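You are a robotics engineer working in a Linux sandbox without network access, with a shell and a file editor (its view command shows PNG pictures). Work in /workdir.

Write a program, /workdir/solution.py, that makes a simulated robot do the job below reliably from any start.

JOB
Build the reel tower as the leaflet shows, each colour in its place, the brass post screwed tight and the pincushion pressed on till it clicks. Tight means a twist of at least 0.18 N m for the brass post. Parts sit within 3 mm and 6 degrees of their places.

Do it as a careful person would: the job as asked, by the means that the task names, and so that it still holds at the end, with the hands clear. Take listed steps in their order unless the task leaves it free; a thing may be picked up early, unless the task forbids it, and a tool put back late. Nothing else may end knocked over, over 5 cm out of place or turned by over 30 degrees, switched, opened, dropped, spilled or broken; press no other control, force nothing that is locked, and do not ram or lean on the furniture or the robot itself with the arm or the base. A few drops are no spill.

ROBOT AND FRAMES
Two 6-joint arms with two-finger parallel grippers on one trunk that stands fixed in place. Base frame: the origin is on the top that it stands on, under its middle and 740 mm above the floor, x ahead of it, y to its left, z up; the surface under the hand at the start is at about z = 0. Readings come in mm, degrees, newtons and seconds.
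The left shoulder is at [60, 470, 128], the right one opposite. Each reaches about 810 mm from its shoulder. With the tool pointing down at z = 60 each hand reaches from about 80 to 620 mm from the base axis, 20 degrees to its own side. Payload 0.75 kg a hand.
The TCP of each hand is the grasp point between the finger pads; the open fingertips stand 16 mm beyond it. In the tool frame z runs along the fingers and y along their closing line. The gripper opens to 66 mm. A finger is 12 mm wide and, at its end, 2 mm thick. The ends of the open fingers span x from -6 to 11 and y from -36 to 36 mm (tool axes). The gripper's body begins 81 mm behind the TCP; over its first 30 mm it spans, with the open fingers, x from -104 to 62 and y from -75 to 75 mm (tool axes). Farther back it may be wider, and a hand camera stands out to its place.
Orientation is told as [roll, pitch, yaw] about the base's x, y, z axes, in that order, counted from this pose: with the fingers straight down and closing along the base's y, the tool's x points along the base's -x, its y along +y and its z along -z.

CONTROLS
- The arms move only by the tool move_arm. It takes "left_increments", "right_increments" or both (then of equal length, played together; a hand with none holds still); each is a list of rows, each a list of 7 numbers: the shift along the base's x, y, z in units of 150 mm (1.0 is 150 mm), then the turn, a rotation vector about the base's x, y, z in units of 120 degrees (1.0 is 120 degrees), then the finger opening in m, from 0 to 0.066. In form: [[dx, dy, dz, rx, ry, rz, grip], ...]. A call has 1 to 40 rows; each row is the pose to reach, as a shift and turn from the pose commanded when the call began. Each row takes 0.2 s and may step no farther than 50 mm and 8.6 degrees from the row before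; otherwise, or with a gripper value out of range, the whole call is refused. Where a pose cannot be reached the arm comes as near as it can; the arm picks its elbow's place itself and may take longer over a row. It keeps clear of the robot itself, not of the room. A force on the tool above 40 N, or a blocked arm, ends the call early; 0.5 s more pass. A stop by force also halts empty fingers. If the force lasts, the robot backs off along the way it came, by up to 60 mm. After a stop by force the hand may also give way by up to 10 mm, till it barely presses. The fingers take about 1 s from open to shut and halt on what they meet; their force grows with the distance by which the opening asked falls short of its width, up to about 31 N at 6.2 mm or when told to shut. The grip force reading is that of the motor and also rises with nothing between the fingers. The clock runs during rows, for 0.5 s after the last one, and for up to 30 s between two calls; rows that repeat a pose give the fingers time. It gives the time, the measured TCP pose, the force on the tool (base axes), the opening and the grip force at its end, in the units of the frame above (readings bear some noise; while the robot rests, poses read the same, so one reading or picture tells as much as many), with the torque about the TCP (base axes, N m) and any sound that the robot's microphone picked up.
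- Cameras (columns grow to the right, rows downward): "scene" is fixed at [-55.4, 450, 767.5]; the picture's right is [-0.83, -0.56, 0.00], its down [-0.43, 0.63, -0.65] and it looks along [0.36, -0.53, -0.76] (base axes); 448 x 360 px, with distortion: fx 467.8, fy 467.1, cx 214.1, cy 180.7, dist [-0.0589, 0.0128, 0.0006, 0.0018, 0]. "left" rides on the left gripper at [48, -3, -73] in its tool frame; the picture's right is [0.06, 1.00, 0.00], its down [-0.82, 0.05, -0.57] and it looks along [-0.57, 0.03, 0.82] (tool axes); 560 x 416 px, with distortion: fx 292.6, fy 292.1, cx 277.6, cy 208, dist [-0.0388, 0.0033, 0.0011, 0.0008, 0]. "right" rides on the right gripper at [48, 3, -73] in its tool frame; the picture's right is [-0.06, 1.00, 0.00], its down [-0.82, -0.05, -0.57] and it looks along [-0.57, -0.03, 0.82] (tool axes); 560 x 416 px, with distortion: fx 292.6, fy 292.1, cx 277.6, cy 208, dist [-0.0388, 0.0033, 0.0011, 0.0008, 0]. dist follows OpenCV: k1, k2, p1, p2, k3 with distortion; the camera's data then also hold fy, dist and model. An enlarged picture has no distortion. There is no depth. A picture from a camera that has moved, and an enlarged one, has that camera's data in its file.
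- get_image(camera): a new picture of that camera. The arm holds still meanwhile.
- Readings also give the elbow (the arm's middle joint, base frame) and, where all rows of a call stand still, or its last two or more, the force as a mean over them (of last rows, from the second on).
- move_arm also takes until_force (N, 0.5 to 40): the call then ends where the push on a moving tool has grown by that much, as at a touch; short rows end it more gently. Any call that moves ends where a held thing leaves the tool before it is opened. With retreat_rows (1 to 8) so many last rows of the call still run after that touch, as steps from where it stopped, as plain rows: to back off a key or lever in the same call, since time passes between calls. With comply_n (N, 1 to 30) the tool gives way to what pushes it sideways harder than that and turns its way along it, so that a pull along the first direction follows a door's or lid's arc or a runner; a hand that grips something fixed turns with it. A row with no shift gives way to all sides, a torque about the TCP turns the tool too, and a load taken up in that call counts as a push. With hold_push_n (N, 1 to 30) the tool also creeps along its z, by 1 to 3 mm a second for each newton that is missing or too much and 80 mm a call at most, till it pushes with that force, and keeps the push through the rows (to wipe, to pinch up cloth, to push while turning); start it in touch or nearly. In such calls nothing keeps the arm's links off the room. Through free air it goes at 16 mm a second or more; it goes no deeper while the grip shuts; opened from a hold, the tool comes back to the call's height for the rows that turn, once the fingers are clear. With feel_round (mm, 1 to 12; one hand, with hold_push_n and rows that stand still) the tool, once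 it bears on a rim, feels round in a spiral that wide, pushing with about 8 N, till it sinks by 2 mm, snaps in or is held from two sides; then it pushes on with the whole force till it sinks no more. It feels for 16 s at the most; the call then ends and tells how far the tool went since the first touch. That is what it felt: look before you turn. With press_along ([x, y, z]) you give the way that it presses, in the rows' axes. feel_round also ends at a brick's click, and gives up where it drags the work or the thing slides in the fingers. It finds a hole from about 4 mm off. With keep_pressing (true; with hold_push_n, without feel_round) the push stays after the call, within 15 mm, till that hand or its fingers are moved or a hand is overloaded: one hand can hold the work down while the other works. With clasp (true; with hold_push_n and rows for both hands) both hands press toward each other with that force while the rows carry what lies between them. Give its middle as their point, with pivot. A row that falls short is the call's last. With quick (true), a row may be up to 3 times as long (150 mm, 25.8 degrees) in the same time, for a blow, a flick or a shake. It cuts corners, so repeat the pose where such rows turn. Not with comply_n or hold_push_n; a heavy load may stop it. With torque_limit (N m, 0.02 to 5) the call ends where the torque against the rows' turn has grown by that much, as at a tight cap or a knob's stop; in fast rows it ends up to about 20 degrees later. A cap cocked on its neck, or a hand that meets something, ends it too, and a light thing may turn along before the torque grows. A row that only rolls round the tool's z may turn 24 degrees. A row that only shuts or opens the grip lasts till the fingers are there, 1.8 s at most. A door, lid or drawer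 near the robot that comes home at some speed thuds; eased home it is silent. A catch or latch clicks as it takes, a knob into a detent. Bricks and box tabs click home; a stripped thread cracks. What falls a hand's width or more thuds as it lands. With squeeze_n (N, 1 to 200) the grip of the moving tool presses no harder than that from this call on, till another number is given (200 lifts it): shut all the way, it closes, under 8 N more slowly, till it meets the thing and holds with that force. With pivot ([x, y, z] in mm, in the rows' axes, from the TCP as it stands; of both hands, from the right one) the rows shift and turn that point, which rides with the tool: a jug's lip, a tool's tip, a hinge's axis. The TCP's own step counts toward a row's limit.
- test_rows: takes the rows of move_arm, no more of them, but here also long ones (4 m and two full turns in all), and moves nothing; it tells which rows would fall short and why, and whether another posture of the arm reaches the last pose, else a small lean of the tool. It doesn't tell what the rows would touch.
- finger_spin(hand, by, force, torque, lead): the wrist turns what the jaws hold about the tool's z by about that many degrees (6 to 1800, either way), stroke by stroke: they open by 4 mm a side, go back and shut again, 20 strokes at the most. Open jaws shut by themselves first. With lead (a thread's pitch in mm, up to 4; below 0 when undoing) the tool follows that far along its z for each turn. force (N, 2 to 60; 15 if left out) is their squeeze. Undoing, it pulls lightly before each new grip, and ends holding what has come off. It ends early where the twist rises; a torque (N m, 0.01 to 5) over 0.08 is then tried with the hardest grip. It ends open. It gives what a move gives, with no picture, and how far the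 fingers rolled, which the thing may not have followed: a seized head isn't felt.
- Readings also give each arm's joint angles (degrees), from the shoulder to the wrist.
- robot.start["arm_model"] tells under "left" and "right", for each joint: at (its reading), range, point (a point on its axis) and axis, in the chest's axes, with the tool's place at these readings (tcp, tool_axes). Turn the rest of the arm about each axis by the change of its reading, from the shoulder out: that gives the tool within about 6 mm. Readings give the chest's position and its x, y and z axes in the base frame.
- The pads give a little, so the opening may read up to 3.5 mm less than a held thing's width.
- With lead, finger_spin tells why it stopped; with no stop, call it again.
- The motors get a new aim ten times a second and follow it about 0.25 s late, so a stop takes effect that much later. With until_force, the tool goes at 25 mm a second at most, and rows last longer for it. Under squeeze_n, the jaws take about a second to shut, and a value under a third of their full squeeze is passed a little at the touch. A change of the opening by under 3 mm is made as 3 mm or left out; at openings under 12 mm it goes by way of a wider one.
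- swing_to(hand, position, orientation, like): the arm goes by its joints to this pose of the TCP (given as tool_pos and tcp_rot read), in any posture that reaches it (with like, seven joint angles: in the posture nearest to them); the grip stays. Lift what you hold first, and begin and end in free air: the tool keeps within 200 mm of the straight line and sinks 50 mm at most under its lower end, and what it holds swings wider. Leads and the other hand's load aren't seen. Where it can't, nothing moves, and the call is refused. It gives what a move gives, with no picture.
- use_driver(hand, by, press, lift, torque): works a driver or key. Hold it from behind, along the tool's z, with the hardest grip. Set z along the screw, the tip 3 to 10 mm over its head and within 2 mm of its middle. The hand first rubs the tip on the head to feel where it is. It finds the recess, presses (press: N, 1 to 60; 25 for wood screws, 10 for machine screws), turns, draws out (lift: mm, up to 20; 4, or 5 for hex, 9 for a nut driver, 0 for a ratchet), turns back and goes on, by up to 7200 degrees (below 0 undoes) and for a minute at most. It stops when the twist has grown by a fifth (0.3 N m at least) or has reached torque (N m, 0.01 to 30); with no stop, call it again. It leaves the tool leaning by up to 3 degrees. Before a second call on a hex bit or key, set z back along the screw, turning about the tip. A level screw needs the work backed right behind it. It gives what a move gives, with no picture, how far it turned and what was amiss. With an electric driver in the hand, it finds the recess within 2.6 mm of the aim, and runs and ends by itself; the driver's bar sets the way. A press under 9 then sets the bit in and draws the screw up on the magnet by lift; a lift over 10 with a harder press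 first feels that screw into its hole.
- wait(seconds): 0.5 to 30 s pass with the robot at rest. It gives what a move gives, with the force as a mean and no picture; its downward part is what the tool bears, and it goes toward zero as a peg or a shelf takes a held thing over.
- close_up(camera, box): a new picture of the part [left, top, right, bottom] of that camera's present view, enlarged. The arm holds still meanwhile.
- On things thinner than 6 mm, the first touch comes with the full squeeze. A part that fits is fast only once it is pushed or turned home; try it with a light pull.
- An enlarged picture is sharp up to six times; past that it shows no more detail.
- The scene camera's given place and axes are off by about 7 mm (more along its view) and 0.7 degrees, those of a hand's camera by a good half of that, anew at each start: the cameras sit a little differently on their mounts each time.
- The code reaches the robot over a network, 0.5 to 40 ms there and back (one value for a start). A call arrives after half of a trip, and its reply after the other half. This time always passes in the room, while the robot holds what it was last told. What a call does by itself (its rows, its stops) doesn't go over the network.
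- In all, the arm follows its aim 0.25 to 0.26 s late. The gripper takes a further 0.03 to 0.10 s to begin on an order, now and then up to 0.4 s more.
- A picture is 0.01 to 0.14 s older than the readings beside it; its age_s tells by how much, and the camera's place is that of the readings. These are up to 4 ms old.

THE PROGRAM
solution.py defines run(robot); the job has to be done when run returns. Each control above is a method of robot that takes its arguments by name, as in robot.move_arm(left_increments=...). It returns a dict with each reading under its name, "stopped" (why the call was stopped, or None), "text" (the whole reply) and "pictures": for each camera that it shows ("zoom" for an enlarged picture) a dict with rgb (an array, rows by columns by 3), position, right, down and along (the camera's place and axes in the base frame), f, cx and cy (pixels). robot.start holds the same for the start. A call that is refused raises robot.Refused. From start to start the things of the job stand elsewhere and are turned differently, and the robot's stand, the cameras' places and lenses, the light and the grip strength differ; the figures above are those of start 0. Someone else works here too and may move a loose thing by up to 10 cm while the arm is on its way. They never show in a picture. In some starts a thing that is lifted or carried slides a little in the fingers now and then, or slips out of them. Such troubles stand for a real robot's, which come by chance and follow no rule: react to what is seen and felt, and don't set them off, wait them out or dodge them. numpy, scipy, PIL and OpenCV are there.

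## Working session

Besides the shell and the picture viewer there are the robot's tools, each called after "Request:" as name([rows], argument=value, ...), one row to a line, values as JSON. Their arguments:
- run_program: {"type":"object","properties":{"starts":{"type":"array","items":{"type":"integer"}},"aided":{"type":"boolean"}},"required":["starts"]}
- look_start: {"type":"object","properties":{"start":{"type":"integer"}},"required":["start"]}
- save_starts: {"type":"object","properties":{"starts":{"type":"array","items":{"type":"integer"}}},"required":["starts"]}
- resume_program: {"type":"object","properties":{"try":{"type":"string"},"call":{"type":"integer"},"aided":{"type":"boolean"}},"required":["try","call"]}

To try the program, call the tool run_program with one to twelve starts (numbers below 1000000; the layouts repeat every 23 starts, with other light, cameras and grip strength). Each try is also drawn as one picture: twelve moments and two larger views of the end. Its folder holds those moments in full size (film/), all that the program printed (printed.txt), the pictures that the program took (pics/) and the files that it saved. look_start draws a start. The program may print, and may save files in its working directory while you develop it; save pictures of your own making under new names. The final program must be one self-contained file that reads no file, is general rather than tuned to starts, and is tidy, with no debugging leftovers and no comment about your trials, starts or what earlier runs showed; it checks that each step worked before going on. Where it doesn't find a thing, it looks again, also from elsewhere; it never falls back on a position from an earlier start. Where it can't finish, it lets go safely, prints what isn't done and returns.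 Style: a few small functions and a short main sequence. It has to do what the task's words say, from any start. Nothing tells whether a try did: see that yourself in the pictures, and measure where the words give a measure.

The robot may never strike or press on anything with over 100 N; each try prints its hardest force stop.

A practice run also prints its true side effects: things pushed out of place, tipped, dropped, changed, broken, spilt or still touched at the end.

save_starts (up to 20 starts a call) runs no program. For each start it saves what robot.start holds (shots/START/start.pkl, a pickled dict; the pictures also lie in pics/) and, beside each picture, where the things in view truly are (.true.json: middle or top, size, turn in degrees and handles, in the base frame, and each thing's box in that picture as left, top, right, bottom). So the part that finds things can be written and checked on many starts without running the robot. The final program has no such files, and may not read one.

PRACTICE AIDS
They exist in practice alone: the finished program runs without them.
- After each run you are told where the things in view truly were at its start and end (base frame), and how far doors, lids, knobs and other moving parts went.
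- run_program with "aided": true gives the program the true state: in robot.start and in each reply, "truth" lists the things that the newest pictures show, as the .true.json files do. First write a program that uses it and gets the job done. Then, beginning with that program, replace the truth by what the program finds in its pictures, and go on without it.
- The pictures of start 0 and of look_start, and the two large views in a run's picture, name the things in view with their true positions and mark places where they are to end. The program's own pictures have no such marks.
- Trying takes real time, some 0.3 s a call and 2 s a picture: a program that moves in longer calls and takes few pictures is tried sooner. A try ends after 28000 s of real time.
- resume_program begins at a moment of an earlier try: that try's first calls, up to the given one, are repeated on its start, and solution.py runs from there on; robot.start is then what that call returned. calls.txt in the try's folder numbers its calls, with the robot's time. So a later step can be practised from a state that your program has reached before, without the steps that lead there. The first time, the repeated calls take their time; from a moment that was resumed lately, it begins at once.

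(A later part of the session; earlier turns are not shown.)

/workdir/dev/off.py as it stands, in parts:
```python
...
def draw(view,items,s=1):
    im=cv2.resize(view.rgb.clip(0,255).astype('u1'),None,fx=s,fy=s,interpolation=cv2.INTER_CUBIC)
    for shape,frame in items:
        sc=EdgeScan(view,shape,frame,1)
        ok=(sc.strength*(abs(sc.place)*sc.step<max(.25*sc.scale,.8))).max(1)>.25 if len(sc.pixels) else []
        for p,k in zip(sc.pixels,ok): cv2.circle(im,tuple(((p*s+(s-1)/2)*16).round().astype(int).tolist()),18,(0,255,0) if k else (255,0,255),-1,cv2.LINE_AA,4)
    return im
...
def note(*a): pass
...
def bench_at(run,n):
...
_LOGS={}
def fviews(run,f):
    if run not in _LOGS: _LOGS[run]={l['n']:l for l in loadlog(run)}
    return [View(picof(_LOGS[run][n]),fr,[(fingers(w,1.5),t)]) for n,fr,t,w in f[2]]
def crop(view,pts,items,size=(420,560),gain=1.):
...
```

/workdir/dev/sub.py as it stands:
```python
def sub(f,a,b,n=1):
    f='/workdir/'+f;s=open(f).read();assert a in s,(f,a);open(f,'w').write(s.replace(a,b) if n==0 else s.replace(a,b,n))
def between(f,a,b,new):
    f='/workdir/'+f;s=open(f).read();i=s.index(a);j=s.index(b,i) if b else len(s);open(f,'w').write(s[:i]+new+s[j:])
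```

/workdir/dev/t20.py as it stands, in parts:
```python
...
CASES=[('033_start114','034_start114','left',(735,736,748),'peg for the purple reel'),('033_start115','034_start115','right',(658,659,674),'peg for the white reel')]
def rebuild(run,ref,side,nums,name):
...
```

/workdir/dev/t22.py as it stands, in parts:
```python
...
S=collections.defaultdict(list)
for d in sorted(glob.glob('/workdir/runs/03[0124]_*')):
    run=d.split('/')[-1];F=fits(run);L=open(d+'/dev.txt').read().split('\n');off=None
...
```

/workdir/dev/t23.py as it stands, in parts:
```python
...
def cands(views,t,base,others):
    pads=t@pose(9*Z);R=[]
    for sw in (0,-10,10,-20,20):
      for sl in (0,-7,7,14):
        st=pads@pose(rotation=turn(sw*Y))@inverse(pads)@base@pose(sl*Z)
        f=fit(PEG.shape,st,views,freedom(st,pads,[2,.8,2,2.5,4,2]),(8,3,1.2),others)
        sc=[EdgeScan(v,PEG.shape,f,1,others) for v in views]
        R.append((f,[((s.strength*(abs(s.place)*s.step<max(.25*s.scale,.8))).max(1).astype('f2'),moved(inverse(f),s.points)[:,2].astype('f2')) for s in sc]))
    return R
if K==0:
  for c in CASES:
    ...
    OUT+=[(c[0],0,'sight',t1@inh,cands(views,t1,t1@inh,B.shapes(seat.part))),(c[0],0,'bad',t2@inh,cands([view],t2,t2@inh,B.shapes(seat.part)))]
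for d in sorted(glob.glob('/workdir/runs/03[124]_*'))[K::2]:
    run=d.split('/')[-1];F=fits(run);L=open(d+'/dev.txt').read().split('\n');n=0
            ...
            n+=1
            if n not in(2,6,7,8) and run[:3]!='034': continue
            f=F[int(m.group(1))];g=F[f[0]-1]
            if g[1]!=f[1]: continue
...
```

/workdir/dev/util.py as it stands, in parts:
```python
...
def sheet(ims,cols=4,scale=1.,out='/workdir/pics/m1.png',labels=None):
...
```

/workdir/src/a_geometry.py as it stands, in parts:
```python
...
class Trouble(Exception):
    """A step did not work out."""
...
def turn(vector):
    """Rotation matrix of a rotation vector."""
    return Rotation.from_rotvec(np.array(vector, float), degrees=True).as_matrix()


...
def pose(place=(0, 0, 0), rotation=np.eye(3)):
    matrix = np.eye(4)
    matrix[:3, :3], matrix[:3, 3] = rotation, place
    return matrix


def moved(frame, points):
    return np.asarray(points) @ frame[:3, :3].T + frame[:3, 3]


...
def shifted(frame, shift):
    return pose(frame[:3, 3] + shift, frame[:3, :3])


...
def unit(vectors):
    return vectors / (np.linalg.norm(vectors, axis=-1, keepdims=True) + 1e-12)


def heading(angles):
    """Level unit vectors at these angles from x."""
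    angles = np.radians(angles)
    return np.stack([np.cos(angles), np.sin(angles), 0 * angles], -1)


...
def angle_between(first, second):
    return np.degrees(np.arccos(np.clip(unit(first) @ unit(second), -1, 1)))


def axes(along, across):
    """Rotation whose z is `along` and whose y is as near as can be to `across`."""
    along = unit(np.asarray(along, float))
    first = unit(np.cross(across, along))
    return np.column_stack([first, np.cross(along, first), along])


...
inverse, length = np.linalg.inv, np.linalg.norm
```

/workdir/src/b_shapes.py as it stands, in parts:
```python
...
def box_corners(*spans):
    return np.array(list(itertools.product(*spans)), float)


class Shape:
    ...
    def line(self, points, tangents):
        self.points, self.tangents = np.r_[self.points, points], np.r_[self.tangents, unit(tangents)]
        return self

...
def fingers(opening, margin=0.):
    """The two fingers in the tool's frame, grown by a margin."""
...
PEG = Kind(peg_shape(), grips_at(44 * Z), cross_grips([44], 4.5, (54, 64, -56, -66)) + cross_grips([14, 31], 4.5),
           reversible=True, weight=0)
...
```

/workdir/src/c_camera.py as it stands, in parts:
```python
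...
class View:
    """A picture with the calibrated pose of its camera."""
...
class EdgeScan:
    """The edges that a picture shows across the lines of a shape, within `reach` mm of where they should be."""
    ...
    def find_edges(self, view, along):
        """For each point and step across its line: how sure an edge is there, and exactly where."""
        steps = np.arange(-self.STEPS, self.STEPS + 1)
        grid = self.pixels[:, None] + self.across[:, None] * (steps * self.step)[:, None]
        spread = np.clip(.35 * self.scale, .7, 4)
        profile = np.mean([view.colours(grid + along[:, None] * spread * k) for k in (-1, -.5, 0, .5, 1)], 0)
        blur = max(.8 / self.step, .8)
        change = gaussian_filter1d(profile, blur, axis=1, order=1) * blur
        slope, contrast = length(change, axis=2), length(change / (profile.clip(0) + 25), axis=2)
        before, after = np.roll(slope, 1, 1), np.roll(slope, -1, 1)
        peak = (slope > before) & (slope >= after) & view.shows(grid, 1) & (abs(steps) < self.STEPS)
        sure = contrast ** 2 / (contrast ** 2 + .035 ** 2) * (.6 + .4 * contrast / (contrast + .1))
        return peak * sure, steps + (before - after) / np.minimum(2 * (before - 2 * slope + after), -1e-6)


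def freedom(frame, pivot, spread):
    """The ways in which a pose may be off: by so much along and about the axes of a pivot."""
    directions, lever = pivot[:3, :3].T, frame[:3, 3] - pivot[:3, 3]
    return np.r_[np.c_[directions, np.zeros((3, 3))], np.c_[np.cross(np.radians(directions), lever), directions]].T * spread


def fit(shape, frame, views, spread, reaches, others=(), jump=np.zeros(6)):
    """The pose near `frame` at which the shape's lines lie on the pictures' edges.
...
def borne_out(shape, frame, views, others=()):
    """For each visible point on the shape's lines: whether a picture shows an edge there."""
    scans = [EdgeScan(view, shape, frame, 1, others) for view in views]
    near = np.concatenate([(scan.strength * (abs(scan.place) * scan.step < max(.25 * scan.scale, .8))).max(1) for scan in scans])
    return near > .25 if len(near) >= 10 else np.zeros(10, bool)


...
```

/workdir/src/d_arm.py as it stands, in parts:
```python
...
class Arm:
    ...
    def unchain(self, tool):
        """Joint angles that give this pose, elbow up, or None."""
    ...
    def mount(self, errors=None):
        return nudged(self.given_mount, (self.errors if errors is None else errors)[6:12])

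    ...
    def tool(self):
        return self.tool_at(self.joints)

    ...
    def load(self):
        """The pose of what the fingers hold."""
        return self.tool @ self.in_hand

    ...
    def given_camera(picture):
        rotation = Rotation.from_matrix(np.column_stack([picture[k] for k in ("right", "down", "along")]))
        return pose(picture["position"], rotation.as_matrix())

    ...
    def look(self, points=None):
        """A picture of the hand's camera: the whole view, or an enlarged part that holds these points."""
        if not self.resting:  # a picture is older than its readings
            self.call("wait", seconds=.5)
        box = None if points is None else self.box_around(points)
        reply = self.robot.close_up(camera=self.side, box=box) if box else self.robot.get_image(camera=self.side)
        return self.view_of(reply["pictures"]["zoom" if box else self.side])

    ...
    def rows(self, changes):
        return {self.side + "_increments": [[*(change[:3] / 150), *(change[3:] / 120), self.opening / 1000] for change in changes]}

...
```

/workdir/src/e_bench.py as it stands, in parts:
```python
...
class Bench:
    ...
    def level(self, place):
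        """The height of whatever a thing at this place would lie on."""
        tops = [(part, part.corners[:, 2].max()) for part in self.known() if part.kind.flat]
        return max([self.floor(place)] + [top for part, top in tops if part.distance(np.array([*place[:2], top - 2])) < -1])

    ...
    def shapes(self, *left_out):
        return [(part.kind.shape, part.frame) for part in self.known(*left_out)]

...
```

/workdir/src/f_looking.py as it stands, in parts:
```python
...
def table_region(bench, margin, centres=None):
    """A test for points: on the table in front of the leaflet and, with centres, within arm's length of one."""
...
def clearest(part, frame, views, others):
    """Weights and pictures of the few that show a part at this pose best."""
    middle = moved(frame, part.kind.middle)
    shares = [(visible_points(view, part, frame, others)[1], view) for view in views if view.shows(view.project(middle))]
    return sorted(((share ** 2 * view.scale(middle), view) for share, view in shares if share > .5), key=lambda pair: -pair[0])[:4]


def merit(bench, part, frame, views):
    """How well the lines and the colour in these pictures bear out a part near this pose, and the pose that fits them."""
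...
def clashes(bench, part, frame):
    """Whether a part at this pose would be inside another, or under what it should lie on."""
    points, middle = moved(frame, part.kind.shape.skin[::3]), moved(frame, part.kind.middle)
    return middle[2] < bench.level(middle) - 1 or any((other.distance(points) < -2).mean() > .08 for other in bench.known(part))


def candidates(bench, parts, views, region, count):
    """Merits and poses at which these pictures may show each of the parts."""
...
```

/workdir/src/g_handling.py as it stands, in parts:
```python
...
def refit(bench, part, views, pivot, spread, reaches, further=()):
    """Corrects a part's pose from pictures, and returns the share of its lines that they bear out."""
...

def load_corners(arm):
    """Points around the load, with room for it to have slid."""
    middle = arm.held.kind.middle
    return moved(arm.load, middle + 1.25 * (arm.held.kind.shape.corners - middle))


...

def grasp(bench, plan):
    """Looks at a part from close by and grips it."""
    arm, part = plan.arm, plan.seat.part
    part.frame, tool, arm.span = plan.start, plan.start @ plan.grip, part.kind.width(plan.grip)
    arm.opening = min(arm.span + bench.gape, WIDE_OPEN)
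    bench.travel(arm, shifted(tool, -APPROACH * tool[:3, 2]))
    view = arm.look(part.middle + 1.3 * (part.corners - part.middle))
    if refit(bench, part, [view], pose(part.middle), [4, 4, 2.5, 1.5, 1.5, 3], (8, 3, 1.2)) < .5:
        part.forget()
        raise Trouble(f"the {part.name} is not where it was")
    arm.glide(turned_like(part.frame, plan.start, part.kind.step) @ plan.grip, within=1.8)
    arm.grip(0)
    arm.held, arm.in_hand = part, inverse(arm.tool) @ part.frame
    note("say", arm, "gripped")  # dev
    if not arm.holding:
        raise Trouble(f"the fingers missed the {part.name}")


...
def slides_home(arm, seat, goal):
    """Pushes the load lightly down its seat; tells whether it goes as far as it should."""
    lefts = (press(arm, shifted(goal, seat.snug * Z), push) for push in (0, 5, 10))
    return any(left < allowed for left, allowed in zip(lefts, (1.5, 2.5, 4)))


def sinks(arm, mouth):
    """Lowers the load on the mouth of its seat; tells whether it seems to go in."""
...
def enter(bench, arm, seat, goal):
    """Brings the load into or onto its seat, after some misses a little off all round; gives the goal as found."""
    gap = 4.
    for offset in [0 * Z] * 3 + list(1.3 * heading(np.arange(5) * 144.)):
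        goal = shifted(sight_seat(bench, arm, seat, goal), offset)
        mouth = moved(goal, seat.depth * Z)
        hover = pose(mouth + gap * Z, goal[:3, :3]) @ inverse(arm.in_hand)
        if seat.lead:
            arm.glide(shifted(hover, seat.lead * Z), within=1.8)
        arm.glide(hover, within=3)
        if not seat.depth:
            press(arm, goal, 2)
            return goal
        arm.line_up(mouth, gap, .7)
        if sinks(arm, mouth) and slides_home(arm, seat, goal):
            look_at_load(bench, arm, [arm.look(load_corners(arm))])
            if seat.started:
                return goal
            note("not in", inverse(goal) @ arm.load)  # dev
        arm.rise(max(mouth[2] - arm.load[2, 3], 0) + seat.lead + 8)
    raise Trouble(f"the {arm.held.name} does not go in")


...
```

```bash
cd /workdir && python3 - <<'E'
import sys;sys.path.insert(0,'dev')
from sub import *
f='dev/t23.py'
sub(f,"    return R\n","    return views[-1].eye,R\n")
sub(f,"            if n not in(2,6,7,8) and run[:3]!='034': continue\n","")
sub(f,"03[124]_*","03[0124]_*")
sub(f,"for sw in (0,-10,10,-20,20):","for sw in (0,-10,10,-20,20,-35,35):")
E
time (OMP_NUM_THREADS=1 python3 dev/t23.py 0 & OMP_NUM_THREADS=1 python3 dev/t23.py 1; wait)
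cat > dev/t24.py <<'E'
import sys;sys.path.insert(0,'/workdir/dev')
from off import *
C=pickle.load(open('/tmp/cand0.pkl','rb'))+pickle.load(open('/tmp/cand1.pkl','rb'))
def marks(r,top=.6):
    n,z=np.concatenate([a for a,_ in r]).astype(float),np.concatenate([b for _,b in r]).astype(float)
    g=np.digitize(z,[2,60]);return (np.bincount(g,(n/top).clip(0,1)**2,3)+2)/(np.bincount(g,minlength=3)+4)
def err(ref,f): return max(length(moved(f,h*Z)-moved(ref,h*Z)) for h in (0,62))
def seen(eye,ref,f,h=62): a,b=moved(ref,h*Z)-eye,moved(f,h*Z)-eye;return length(a)*np.radians(angle_between(a,b))
for top in (.6,.8):
  for W in ([1,1,1],[0,1,1],[.5,1,1]):
    print('top',top,'W',W);rows={'sight':[],'in':[],'bad':[]}
    for run,n,t,ref,(eye,R) in C:
        s=np.array([marks(r,top)@W for _,r in R]);s[0]*=1.03;f=R[s.argmax()][0]
        rows[t].append((err(ref,f),seen(eye,ref,f),s.max()/s[0],run,n))
    if W[0]: print('  sight',len(rows['sight']),[(r[3][4:],r[4],round(float(r[0]),1),round(float(r[2]),2)) for r in rows['sight'] if r[0]>4])
    a=np.array([r[1] for r in rows['in']]);print('  in',np.percentile(a,[50,90,97]).round(1),[(r[3][9:],r[4],round(float(r[1]),1),round(float(r[2]),2)) for r in rows['in'] if r[1]>2],'BAD',[np.round(r[1:3],2).tolist() for r in rows['bad']])
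E
OMP_NUM_THREADS=1 python3 dev/t24.py
```

```text
top 0.6 W [1, 1, 1]
  sight 300 [('start114', 0, 9.6, 1.18), ('start70', 145, 9.4, 1.04), ('start105', 177, 6.8, 1.1)]
  in [ 0.1  0.5 16. ] [('63', 58, 18.7, 1.01), ('74', 49, 16.1, 1.02), ('78', 34, 16.1, 1.07), ('78', 55, 19.5, 1.01), ('78', 31, 8.8, 1.0), ('78', 38, 15.8, 1.11), ('78', 45, 15.1, 1.02), ('88', 38, 10.9, 1.04), ('108', 59, 14.3, 1.04), ('110', 53, 19.1, 1.06), ('58', 54, 16.0, 1.05), ('70', 146, 7.6, 1.59), ('70', 153, 9.8, 1.1), ('76', 52, 19.8, 1.03), ('80', 23, 10.6, 1.04), ('83', 61, 15.7, 1.1), ('103', 54, 20.4, 1.08), ('105', 178, 6.2, 1.22), ('107', 44, 19.3, 1.07), ('107', 51, 19.9, 1.01), ('111', 137, 2.7, 1.11)] BAD [[9.88, 1.1], [2.94, 1.18]]
top 0.6 W [0, 1, 1]
  in [0.1 0.3 0.7] [('70', 146, 7.5, 1.77), ('105', 178, 6.2, 1.32), ('111', 137, 2.7, 1.16)] BAD [[9.88, 1.14], [2.94, 1.25]]
top 0.6 W [0.5, 1, 1]
  sight 300 [('start114', 0, 9.6, 1.23), ('start70', 145, 7.0, 1.08), ('start105', 177, 6.8, 1.17)]
  in [0.1 0.3 0.7] [('78', 38, 15.8, 1.0), ('70', 146, 7.6, 1.64), ('70', 153, 9.8, 1.04), ('105', 178, 6.2, 1.26), ('111', 137, 2.7, 1.13)] BAD [[9.88, 1.12], [2.94, 1.21]]
top 0.8 W [1, 1, 1]
  sight 300 [('start114', 0, 9.6, 1.32), ('start70', 145, 9.4, 1.08), ('start105', 177, 6.8, 1.13)]
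  in [ 0.1 15.  16.4] [('54', 46, 15.6, 1.02), ('54', 53, 15.3, 1.04), ('63', 58, 15.6, 1.05), ('74', 42, 14.6, 1.0), ('74', 49, 16.1, 1.06), ('78', 34, 16.1, 1.16), ('78', 41, 14.5, 1.01), ('78', 55, 19.5, 1.05), ('82', 27, 12.9, 1.0), ('78', 38, 15.8, 1.14), ('78', 45, 15.1, 1.06), ('78', 59, 19.2, 1.0), ('84', 30, 15.8, 1.01), ('84', 44, 19.5, 1.01), ('88', 52, 15.8, 1.0), ('90', 61, 15.5, 1.05), ('94', 48, 15.7, 1.03), ('96', 25, 13.8, 1.0), ('108', 59, 14.3, 1.04), ('110', 53, 19.1, 1.08), ('114', 41, 14.3, 1.01), ('114', 55, 15.1, 1.03), ('58', 54, 16.0, 1.1), ('64', 32, 14.6, 1.08), ('64', 53, 15.1, 1.07), ('70', 57, 18.9, 1.02), ('70', 146, 7.6, 1.62), ('70', 153, 9.8, 1.14), ('76', 52, 19.8, 1.05), ('83', 64, 15.4, 1.03), ('83', 40, 13.3, 1.0), ('83', 61, 15.7, 1.11), ('83', 68, 15.0, 1.04), ('85', 61, 16.0, 1.03), ('85', 73, 16.0, 1.05), ('103', 54, 20.4, 1.09), ('103', 156, 15.0, 1.05), ('105', 37, 13.3, 1.0), ('105', 58, 16.1, 1.02), ('105', 178, 6.2, 1.3), ('107', 44, 19.3, 1.08), ('107', 51, 19.9, 1.0), ('111', 52, 15.4, 1.05), ('111', 137, 2.7, 1.12), ('115', 50, 15.6, 1.02)] BAD [[9.88, 1.2], [2.94, 1.23]]
top 0.8 W [0, 1, 1]
  in [0.1 0.3 0.6] [('70', 146, 7.5, 1.95), ('70', 153, 9.8, 1.01), ('105', 178, 6.2, 1.43), ('111', 137, 2.7, 1.17)] BAD [[9.88, 1.28], [2.94, 1.34]]
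top 0.8 W [0.5, 1, 1]
  sight 300 [('start114', 0, 9.6, 1.43), ('start70', 145, 7.0, 1.12), ('start105', 177, 6.8, 1.25)]
  in [0.1 0.3 0.8] [('78', 34, 16.1, 1.05), ('78', 38, 15.8, 1.03), ('70', 146, 7.6, 1.72), ('70', 153, 9.8, 1.09), ('105', 178, 6.2, 1.35), ('111', 137, 2.7, 1.14)] BAD [[9.88, 1.23], [2.94, 1.28]]
real	4m11.804s
user	8m7.339s
sys	0m0.877s
```

```bash
cd /workdir && grep -B7 -A14 "v145 " runs/030_start70/dev.txt | grep -v "  line" | cut -c1-150; echo; grep -B7 -A9 "v177 " runs/032_start105/dev.txt | grep -v "  line"| cut -c1-150; python3 -c "
import sys;sys.path.insert(0,'dev')
from util import *
sheet(['runs/030_start70/v143.jpg','runs/030_start70/v145.jpg','runs/030_start70/v146.jpg','runs/032_start105/v175.jpg','runs/032_start105/v177.jpg','runs/032_start105/v178.jpg'],3,.7)"
```

```text
   v140 brass post 0.84 [ 0.1  0.2 -0.8  0.1  0.4 -0. ]
== peg for the white reel try 0 # 655 t 849.4 cpu 99
   v141,v142 inspect peg for the white reel 0.70 [ 1.8 -0.8 -2.3  0.5  0.7  0. ]
  plan  peg for the white reel 5.2 right 34 [70. 48. 53. -7. 43. 14.] [ 64.   2. 107.  -4.  36.   5.] at [304. 158.  38.] [ 0.01 -0.01  1.  ]
   v143 peg for the white reel 0.96 [ 0.2  3.2  0.6  0.  -1.  -0. ]
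   gripped # 667 t 871.4 F [0.4, 0.0, 2.4] w 6.8 33.2  
   v144 tier 0.96 [ 0.1  0.7 -0.2 -0.1  0.  -3.4]
   v145 peg for the white reel 0.77 [ 2.6  4.  -6.1  3.2 -2.1  0.1]
   push 0 sunk 5.7 off [ 0.4 -0.  -5.7] # 676 t 881.7 F [-1.0, -2.1, 0.4] w 6.8 33.2  
   home 0 left 3.3 # 677 t 882.4 F [2.5, 5.1, 2.9] w 6.8 32.6  
   home 5 left 2.8 # 678 t 883.2 F [-0.4, 0.0, 9.2] w 6.8 32.7  
   home 10 left -1.2 # 679 t 884.0 F [-1.2, -0.1, 9.1] w 6.8 33.6  
   v146 peg for the white reel 0.81 [-3.6 -7.2  0.4 -5.9  2.5  0.1]
   v147 peg for the white reel 0.54 [ 1.3  0.3  2.5 -0.8  0.3  0. ]
== peg for the pink reel try 0 # 687 t 890.3 cpu 101
   v148,v149 inspect peg for the pink reel 0.58 [ 1.2  2.6 -9.4 -0.3  0.1  0. ]
  plan  peg for the pink reel 10.7 right 34 [73. 45. 61.  1. 39. -3.] [  47.   40.   48.   33.   97. -100.] at [248. 161.  31.] [0.   0.01 1.  ]
   v150 peg for the pink reel 0.97 [ 0.5  0.4  7.   0.2  0.  -0. ]
   gripped # 696 t 902.6 F [-2.8, -9.3, 0.5] w 6.8 32.7  

   push 0 sunk 4.8 off [ 0.3  0.2 -4.8] # 845 t 1048.7 F [-1.8, 4.7, 2.6] w 6.8 33.1  
   home 0 left 6.2 # 846 t 1049.6 F [-3.9, 8.8, 4.6] w 6.8 33.8  
   home 5 left 5.9 # 847 t 1050.6 F [-2.2, 6.4, 6.6] w 6.8 32.7  
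   home 10 left 4.7 # 848 t 1051.3 F [-3.3, 6.5, 6.7] w 6.8 32.5  
   v 175
   v176 tier 0.86 [-0.3  0.  -0.3  0.2 -0.2 -1.2]
   v177 peg for the purple reel 0.82 [-1.4  4.6  0.3  4.5  1.1 -0. ]
   push 0 sunk 4.8 off [-0.6 -0.9 -4.8] # 861 t 1061.6 F [-0.7, 1.2, 3.4] w 6.8 33.6  
   home 0 left 3.7 # 862 t 1062.6 F [0.2, -2.1, 9.8] w 6.8 33.3  
   home 5 left 3.2 # 863 t 1063.3 F [-2.6, 5.5, 5.0] w 6.5 33.1  
   home 10 left 2.3 # 864 t 1064.0 F [0.5, -0.6, 8.6] w 6.8 33.2  
```

View /workdir/pics/m1.png

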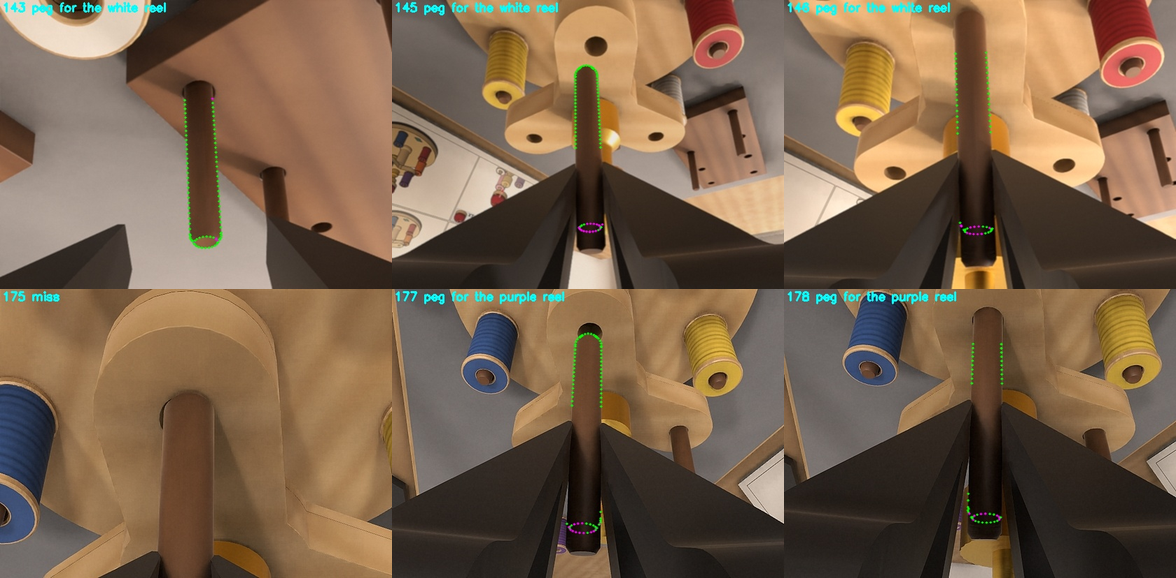

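```bash
cd /workdir && grep -B22 -A3 "v178 " runs/032_start105/dev.txt | grep -v "  line"| cut -c1-130 | head -12;  grep -A3 "v178 " runs/032_start105/dev.txt | cut -c1-130; grep -B9 -A2 "v137 " runs/032_start111/dev.txt | grep -v "  line"| cut -c1-130
```

```text
   push 0 sunk 4.8 off [ 0.3  0.2 -4.8] # 845 t 1048.7 F [-1.8, 4.7, 2.6] w 6.8 33.1  
   home 0 left 6.2 # 846 t 1049.6 F [-3.9, 8.8, 4.6] w 6.8 33.8  
   home 5 left 5.9 # 847 t 1050.6 F [-2.2, 6.4, 6.6] w 6.8 32.7  
   home 10 left 4.7 # 848 t 1051.3 F [-3.3, 6.5, 6.7] w 6.8 32.5  
   v 175
   v176 tier 0.86 [-0.3  0.  -0.3  0.2 -0.2 -1.2]
   v177 peg for the purple reel 0.82 [-1.4  4.6  0.3  4.5  1.1 -0. ]
   push 0 sunk 4.8 off [-0.6 -0.9 -4.8] # 861 t 1061.6 F [-0.7, 1.2, 3.4] w 6.8 33.6  
   home 0 left 3.7 # 862 t 1062.6 F [0.2, -2.1, 9.8] w 6.8 33.3  
   home 5 left 3.2 # 863 t 1063.3 F [-2.6, 5.5, 5.0] w 6.5 33.1  
   home 10 left 2.3 # 864 t 1064.0 F [0.5, -0.6, 8.6] w 6.8 33.2  
   v178 peg for the purple reel 0.82 [-0.8  1.1  1.8  0.9  1.4 -0.2]
   v178 peg for the purple reel 0.82 [-0.8  1.1  1.8  0.9  1.4 -0.2]
   v179 peg for the purple reel 0.97 [-0.4 -0.3 -0.4  0.   0.2  0. ]
== white reel try 0 # 872 t 1070.9 cpu 138
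   v180,v181 inspect white reel 0.58 [-0.8  0.4  1.6  0.5 -0.7 -0. ]
   v134 peg for the white reel 0.99 [-0.7 -4.   4.5 -0.6  0.  -0.1]
   gripped # 629 t 802.7 F [-0.7, -1.9, 2.9] w 6.6 32.9  
   v135 tier 0.81 [ 0.2  0.5 -0.6 -0.4 -0.1  1. ]
   v136 peg for the white reel 0.92 [ 0.4 -0.4  0.1 -0.5  0.2  0.2]
   push 0 sunk 2.9 off [ 0.2  0.8 -2.9] # 636 t 811.6 F [-3.4, -3.9, 5.5] w 6.6 32.8  
   push 7 sunk 5.2 off [ 0.3  0.6 -5.2] # 637 t 812.7 F [-1.9, -3.2, 3.3] w 6.6 33.2  
   home 0 left 3.0 # 638 t 813.6 F [2.1, 4.2, 3.5] w 6.6 32.7  
   home 5 left 1.7 # 639 t 814.3 F [0.4, 0.9, 9.5] w 6.6 33.0  
   v137 peg for the white reel 1.00 [-4.3 -7.   1.3 -9.9  6.   0. ]
   v138 peg for the white reel 0.96 [-0.2  0.8  0.3  0.8 -0.4 -0. ]
== peg for the pink reel try 0 # 647 t 820.5 cpu 88
```

```bash
cd /workdir && python3 - <<'E'
import sys;sys.path.insert(0,'dev')
from sub import *
f='src/c_camera.py'
sub(f,'''        return peak * sure, steps + (before - after) / np.minimum(2 * (before - 2 * slope + after), -1e-6)
''','''        return peak * sure, steps + (before - after) / np.minimum(2 * (before - 2 * slope + after), -1e-6)

    @property
    def clarity(self):
        """For each point: how sure an edge is right on its line."""
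        return (self.strength * (abs(self.place) * self.step < max(.25 * self.scale, .8))).max(1)
''')
sub(f,'''    scans = [EdgeScan(view, shape, frame, 1, others) for view in views]
    near = np.concatenate([(scan.strength * (abs(scan.place) * scan.step < max(.25 * scan.scale, .8))).max(1) for scan in scans])
    return near > .25 if len(near) >= 10 else np.zeros(10, bool)
''','''    clarity = np.concatenate([EdgeScan(view, shape, frame, 1, others).clarity for view in views])
    return clarity > .25 if len(clarity) >= 10 else np.zeros(10, bool)
''')
f='src/g_handling.py'
between(f,'def load_corners','def grasp','''def load_corners(arm, room=1.25):
    """Points around the load, with room for it to have slid."""
    middle = arm.held.kind.middle
    return moved(arm.load, middle + room * (arm.held.kind.shape.corners - middle))


def peg_clarity(frame, views, others):
    """How clearly pictures show a peg at this pose; its ends, short as their lines are, count beside its sides."""
    scans = [EdgeScan(view, PEG.shape, frame, 1, others) for view in views]
    clarity = np.concatenate([(scan.clarity / .6).clip(0, 1) ** 2 for scan in scans])
    zones = np.digitize(moved(inverse(frame), np.vstack([scan.points for scan in scans]))[:, 2], [2, 60])
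    return (np.bincount(zones, clarity, 3) + 2) / (np.bincount(zones, minlength=3) + 4) @ [.5, 1, 1]


def look_at_load(bench, arm, views):
    """Measures how the load sits in the fingers, where it may have slid or swung."""
    part, pads, others = arm.held, arm.tool @ pose(9 * Z), bench.shapes(arm.held)
    spread, reaches = [2, .8, 2, 2.5, 4, 2], (8, 3, 1.2)
    part.frame, *further = starts = [pads @ pose(rotation=turn(swing * Y)) @ inverse(pads) @ arm.load @ pose(slide * Z)
                                     for swing in (0, -10, 10, -20, 20, -35, 35, -50, 50) for slide in (0, -7, 7, 14)]
    if part.kind is PEG:  # its sides look the same wherever it sits
        fits = [fit(PEG.shape, start, views, freedom(start, pads, spread), reaches, others) for start in starts]
        clarity = [peg_clarity(frame, views, others) for frame in fits]
        part.frame, further = fits[np.argmax(clarity)] if max(clarity) > 1.05 * clarity[0] else arm.load, ()
        note("   ends", np.argmax(clarity), round(max(clarity) / clarity[0], 2), round(clarity[0], 2))  # dev
    if refit(bench, part, views, pads, spread, reaches, further) < .4 or not arm.holding:
        raise Trouble(f"the {part.name} is no longer seen in the fingers")
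    arm.in_hand = inverse(arm.tool) @ part.frame


def safe_to_leave(bench, arm, seat):
    """Whether the load is seen to be in its seat; a peg that has given way in the fingers may stand on the rim."""
    view, top = arm.look(load_corners(arm, 1.5)), 2 * seat.part.kind.middle
    sight = unit(moved(arm.load, top) - view.eye)
    look_at_load(bench, arm, [view])
    given_way = length(np.cross(sight, moved(arm.load, top) - view.eye))
    note("   given way", round(given_way, 1), seat.started)  # dev
    return seat.started and (seat.part.kind is not PEG or given_way < 1.8)


''')
sub(f,'''        if sinks(arm, mouth) and slides_home(arm, seat, goal):
            look_at_load(bench, arm, [arm.look(load_corners(arm))])
            if seat.started:
                return goal
            note("not in", inverse(goal) @ arm.load)  # dev
''','''        if sinks(arm, mouth) and slides_home(arm, seat, goal) and safe_to_leave(bench, arm, seat):
            return goal
''')
E
cat > dev/t25.py <<'E'
"""the real look_at_load on logged pegs, also with a wrong belief"""
import sys;sys.path.insert(0,'/workdir/dev')
import off
from t20 import *
from off import _LOGS
import re,time,types
K=int(sys.argv[1]);rng=np.random.default_rng(K)
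def real(B,part,views,t,belief):
    arm=types.SimpleNamespace(held=part,tool=t,load=belief,holding=True)
    try: off.look_at_load(B,arm,views)
    except off.Trouble: return None
    return part.frame
def seen(eye,a,b): return length(np.cross(unit(moved(a,62*Z)-eye),moved(b,62*Z)-eye))
def err(ref,f): return 99 if f is None else max(length(moved(f,h*Z)-moved(ref,h*Z)) for h in (0,62))
if K==0:
  for c in CASES:
    B,seat,views,view,t2,inh,s,s2=rebuild(*c);t1=views[1].occluders[0][1];t0=time.time()
    f=real(B,seat.part,views,t1,t1@inh);new=inverse(t1)@f;g=real(B,seat.part,[view],t2,t2@new)
    print(c[0],'sighting',(inverse(inh)@new)[:3,3].round(1),'given way',round(seen(view.eye,t2@new,g),1),'with old belief',round(seen(view.eye,t2@inh,real(B,seat.part,[view],t2,t2@inh)),1),'s',round(time.time()-t0,1))
E1,E2,E3,E4=[],[],[],[]
for d in sorted(glob.glob('/workdir/runs/03[0124]_*'))[K::2]:
    run=d.split('/')[-1];F=fits(run);L=open(d+'/dev.txt').read().split('\n');n=0
    for k,l in enumerate(L):
        m=l.startswith('   home') and re.match(r'   v(\d+) peg',L[k+1])
        if m:
            n+=1;f=F[int(m.group(1))];g=F[f[0]-1]
            if g[1]!=f[1] or n in(1,3,4): continue
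            B,steps=bench_at(run,f[2][0][0]);part=[p for p in B.parts if p.name==f[1]][0];tag=(run[9:],f[0])
            views,t=fviews(run,g),g[2][-1][2];pads=t@pose(9*Z)
            E1.append((err(g[4],real(B,part,views,t,g[3])),tag))
            wrong=pads@pose(rotation=turn(rng.uniform(-12,12)*Y))@inverse(pads)@g[4]@pose(rng.uniform(-12,5)*Z)
            r=real(B,part,views,t,wrong);E2.append((99 if r is None else length((r-g[4])[:2,3]),tag))
            views,t=fviews(run,f),f[2][-1][2];pads=t@pose(9*Z);r=real(B,part,views,t,f[3])
            E3.append((99 if r is None else seen(views[0].eye,f[3],r),tag))
            wrong=f[3]@pose(-rng.uniform(5,10)*Z);r=real(B,part,views,t,wrong)
            E4.append((-(99 if r is None else seen(views[0].eye,wrong,r)),tag))
    _LOGS.clear()
for name,E_ in (('same as logged',E1),('tip xy from wrong belief',E2),('given way, good',E3),('-given way, slid',E4)):
    print(name,len(E_),np.percentile([e for e,_ in E_],[50,90,97]).round(1),[(round(float(e),1),t) for e,t in sorted(E_)[::-1][:5]])
E
time (OMP_NUM_THREADS=1 python3 dev/t25.py 0 & OMP_NUM_THREADS=1 python3 dev/t25.py 1; wait)
```

```text
same as logged 92 [0.3 0.9 2.3] [(9.0, ('70', 146)), (6.7, ('105', 178)), (3.1, ('111', 137)), (2.0, ('89', 159)), (2.0, ('76', 141))]
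tip xy from wrong belief 92 [0.1 0.3 1.3] [(3.9, ('105', 178)), (3.0, ('111', 137)), (1.7, ('70', 146)), (1.2, ('89', 159)), (0.5, ('85', 173))]
given way, good 92 [0.1 0.3 3.9] [(10.2, ('70', 153)), (7.9, ('70', 146)), (6.7, ('105', 178)), (2.8, ('111', 137)), (1.9, ('89', 159))]
-given way, slid 92 [-5.7 -4.3 -3.9] [(-2.9, ('101', 57)), (-3.3, ('80', 51)), (-3.8, ('111', 59)), (-3.9, ('115', 57)), (-3.9, ('109', 135))]
033_start114 sighting [-5.4 -0.7  8. ] given way 2.7 with old belief 10.3 s 3.1
033_start115 sighting [-0.1  0.   0.1] given way 3.1 with old belief 3.1 s 3.7
same as logged 92 [0.3 0.5 0.8] [(4.0, ('78', 152)), (1.3, ('90', 153)), (1.0, ('78', 159)), (0.7, ('82', 34)), (0.6, ('106', 40))]
tip xy from wrong belief 92 [0.1 0.3 0.4] [(0.6, ('108', 66)), (0.5, ('54', 148)), (0.5, ('63', 153)), (0.4, ('82', 55)), (0.4, ('90', 153))]
given way, good 92 [0.1 0.2 0.3] [(0.6, ('69', 40)), (0.5, ('74', 152)), (0.4, ('104', 39)), (0.3, ('78', 152)), (0.3, ('102', 151))]
-given way, slid 92 [-5.8 -4.1 -3.9] [(-2.7, ('78', 38)), (-3.3, ('84', 51)), (-3.8, ('114', 140)), (-3.9, ('94', 55)), (-3.9, ('54', 141))]
real	6m59.906s
user	13m44.245s
sys	0m0.864s
```

```bash
cd /workdir
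cat > dev/t26.py <<'E'
import sys;sys.path.insert(0,'/workdir/dev')
import off,types
from off import *
ims=[]
for run,n in (('030_start70',153),('031_start78',151),('031_start89',158),('031_start89',159)):
    f=fits(run)[n];B,steps=bench_at(run,f[2][0][0]);part=[p for p in B.parts if p.name==f[1]][0];views,t=fviews(run,f),f[2][-1][2]
    off.look_at_load(B,types.SimpleNamespace(held=part,tool=t,load=f[3],holding=True),views)
    pts=moved(f[4],box_corners((-10,10),(-9,9),(-6,72)));ims+=[crop(views[-1],pts,[(PEG.shape,g)],(170,480),.6) for g in (f[4],part.frame)]
sheet(ims,8,1)
E
OMP_NUM_THREADS=1 python3 dev/t26.py
```

```text
(no output)
```

View /workdir/pics/m1.png

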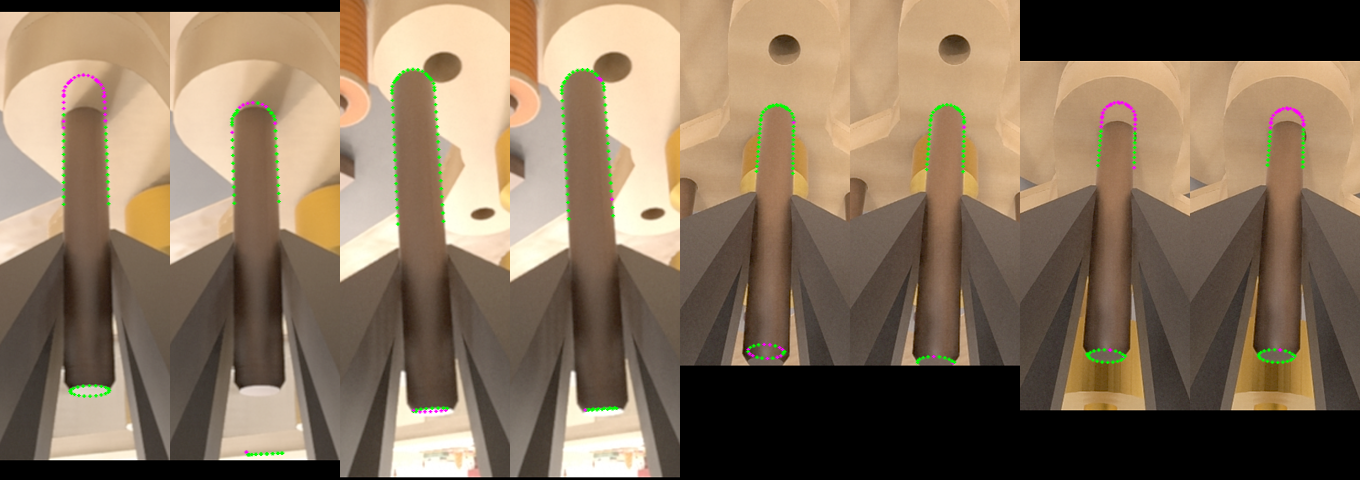

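```bash
cd /workdir && python3 - <<'E'
import sys;sys.path.insert(0,'dev')
from sub import *
f='src/g_handling.py'
sub(f,"def peg_clarity(frame, views, others):","def peg_clarity(frame, views, others, buried):")
sub(f,"+ 4) @ [.5, 1, 1]","+ 4) @ [0 if buried else .5, 1, 1]")
sub(f,'''def look_at_load(bench, arm, views):
    """Measures how the load sits in the fingers, where it may have slid or swung."""''','''def look_at_load(bench, arm, views, buried=False):
    """Measures how the load sits in the fingers, where it may have slid or swung; its lower end may be buried."""''')
sub(f,"for slide in (0, -7, 7, 14)]","for slide in (0, -7, 7, -14, 14)]")
sub(f,"peg_clarity(frame, views, others) for","peg_clarity(frame, views, others, buried) for")
sub(f,"    look_at_load(bench, arm, [view])\n    given","    look_at_load(bench, arm, [view], buried=True)\n    given")
E
cat > dev/t27.py <<'E'
import sys;sys.path.insert(0,'/workdir/dev')
import off
from off import *
def views_of(run,B,a,b,wide=True):
    d='/workdir/runs/'+run;files=sorted((f for f in glob.glob(d+'/pics/*.png') if not f.split('/')[-1].startswith('000')),key=lambda f:int(f.split('/')[-1].split('_')[0]))
    calls=[int(l.split()[0]) for l in open(d+'/calls.txt') if 'close_up' in l or 'get_image' in l];V=[];side=None
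    for c,f in zip(calls,files):
        n,cam=f.split('/')[-1][:-4].split('_');side=cam if cam!='zoom' else side
        if a<=c<=b and (cam!='zoom' or not wide):
            arm=getattr(B,side);arm.drift=np.eye(4);p=load(d,int(n));arm.joints=arm.unchain(shifted(arm.given_camera(p)@inverse(arm.given_mount),-np.median(arm.offsets,0)))
            v=View(p,arm.tool@arm.mount(),[(fingers(67.3,1.3),arm.tool)],arm.grey);v.n=c;V.append(v)
    return V
def setup(k):
    run,ref,name,a,b=[('033_start114','034_start114','peg for the purple reel',714,800),('033_start115','034_start115','peg for the white reel',int(sys.argv[2]) if len(sys.argv)>2 else 0,int(sys.argv[3]) if len(sys.argv)>3 else 0)][k]
    B,steps=bench_at(ref,9999);part=[p for p in B.parts if p.name==name][0];part.frame=None;part.loose=True
    return B,steps,part,views_of(run,B,a,b)
if __name__=='__main__':
    B,steps,part,V=setup(int(sys.argv[1]));print([v.n for v in V])
    true=pose([305,-102,126],axes(heading(-31.),Z))@pose(-31*Z)
    print('level',B.level(moved(true,31*Z)),'clash',clashes(B,part,true),'merit',merit(B,part,true,V)[0],[(round(w,2),v.n) for w,v in clearest(part,true,V,B.shapes(part))])
    for vs_ in (V[:3],V):
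      for count in (9,30):
        R=sorted(candidates(B,[part],vs_,table_region(B,60),count),key=lambda r:-r[0])
        print(len(vs_),count,[(round(float(w),2),moved(f,31*Z).round().tolist()) for w,f,_ in R[:5]])
    sheet([draw(v,[(PEG.shape,true)]) for v in V[:6]],3,.7)
E
OMP_NUM_THREADS=1 python3 dev/t27.py 0
```

```text
[717, 720, 724, 727, 731, 735, 739, 743, 747, 751, 755, 759, 763, 766, 769, 772, 775, 779, 782, 785, 788, 791, 795, 798]
level 122.59588883259948 clash False merit 0.5433993250812219 [(np.float64(1.79), 763), (np.float64(1.34), 791), (np.float64(1.21), 788), (np.float64(1.17), 717)]
3 9 [(0.27, [291.0, 72.0, 22.0]), (0.27, [256.0, 103.0, 39.0]), (0.24, [313.0, 151.0, 32.0]), (0.22, [312.0, 103.0, 38.0]), (0.2, [258.0, 55.0, 41.0])]
3 30 [(0.27, [268.0, 71.0, 27.0]), (0.27, [291.0, 72.0, 22.0]), (0.27, [256.0, 103.0, 39.0]), (0.25, [521.0, 4.0, 12.0]), (0.24, [511.0, 6.0, 21.0])]
24 9 [(0.19, [304.0, -106.0, 64.0]), (0.15, [314.0, 151.0, 38.0]), (0.14, [282.0, -90.0, 153.0]), (0.13, [258.0, 104.0, 36.0]), (0.1, [266.0, 111.0, 30.0])]
24 30 [(0.39, [323.0, 178.0, 18.0]), (0.15, [314.0, 151.0, 38.0]), (0.13, [258.0, 104.0, 36.0]), (0.11, [252.0, 145.0, 28.0]), (0.11, [324.0, 182.0, 35.0])]
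```

```bash
cd /workdir && cat > dev/t28.py <<'E'
import glob,re,sys,collections,numpy as np
G=collections.defaultdict(list);M=[]
for f in sorted(sum([glob.glob(f'/workdir/runs/{r}_*/dev.txt') for r in sys.argv[1:]],[])):
    for sec in open(f).read().split('\n== ')[1:]:
        if not sec.startswith('peg'): continue
        A=sec.split('push 0 sunk')[1:];k='tier' if re.match('peg for the (white|pink|purple)',sec) else 'foot'
        for i,a in enumerate(A):
            h=re.findall(r'home (\d+) left ([-0-9.]+)',a);s=[float(a.split()[0])]+[float(x) for x in re.findall(r'push 7 sunk ([-0-9.]+)',a)]
            if i==len(A)-1 and h: G[k,h[-1][0]].append(float(h[-1][1]))
            elif i<len(A)-1: M.append((k[0],s,[float(x[1]) for x in h]))
for k,v in sorted(G.items()): print(k,len(v),np.percentile(v,[0,10,50,90,100]).round(1))
for m in M: print(*m,end=' | ')
E
python3 dev/t28.py 030 031 032 034
```

```text
('foot', '0') 176 [-1.3 -0.6 -0.1  0.7  1.4]
('foot', '5') 14 [-0.5 -0.4  0.   0.3  0.3]
('tier', '0') 102 [-1.9 -0.9 -0.2  0.4  1.3]
('tier', '10') 2 [-1.2 -0.8  0.5  2.   2.3]
('tier', '5') 4 [-2.1 -1.7 -0.5  1.1  1.7]
t [-0.0, 0.2] [] | t [0.0, 0.1] [] | f [-0.3, -0.3] [] | f [-0.5, -0.4] [] | f [-0.0, -0.1] [] | f [2.0, 3.9] [] | t [-0.1, -0.1] [] | t [0.9, 0.9] [] | t [1.7, 2.3] [] | t [0.6, 0.6] [] | f [2.7, 5.2] [8.5, 7.7, 7.2] | f [2.2, 6.5] [6.5, 6.3, 6.0] | f [3.9, 4.0] [] | f [1.5, 1.6] [] | t [1.4, 1.5] [] | t [0.7, 0.8] [] | t [1.1, 1.1] [] | f [1.9, 2.0] [] | f [0.4, 0.4] [] | f [1.7, 3.7] [] | t [4.0, 4.3] [7.3, 5.4, 4.6] | f [0.0, 0.0] [] | t [2.1, 2.3] [] | t [0.2, 0.2] [] | t [1.3, 1.5] [] | t [1.1, 1.9] [] | t [1.6, 2.0] [] | t [4.8] [6.2, 5.9, 4.7] | f [2.3, 2.3] [] | t [0.4, 0.5] [] | 
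```

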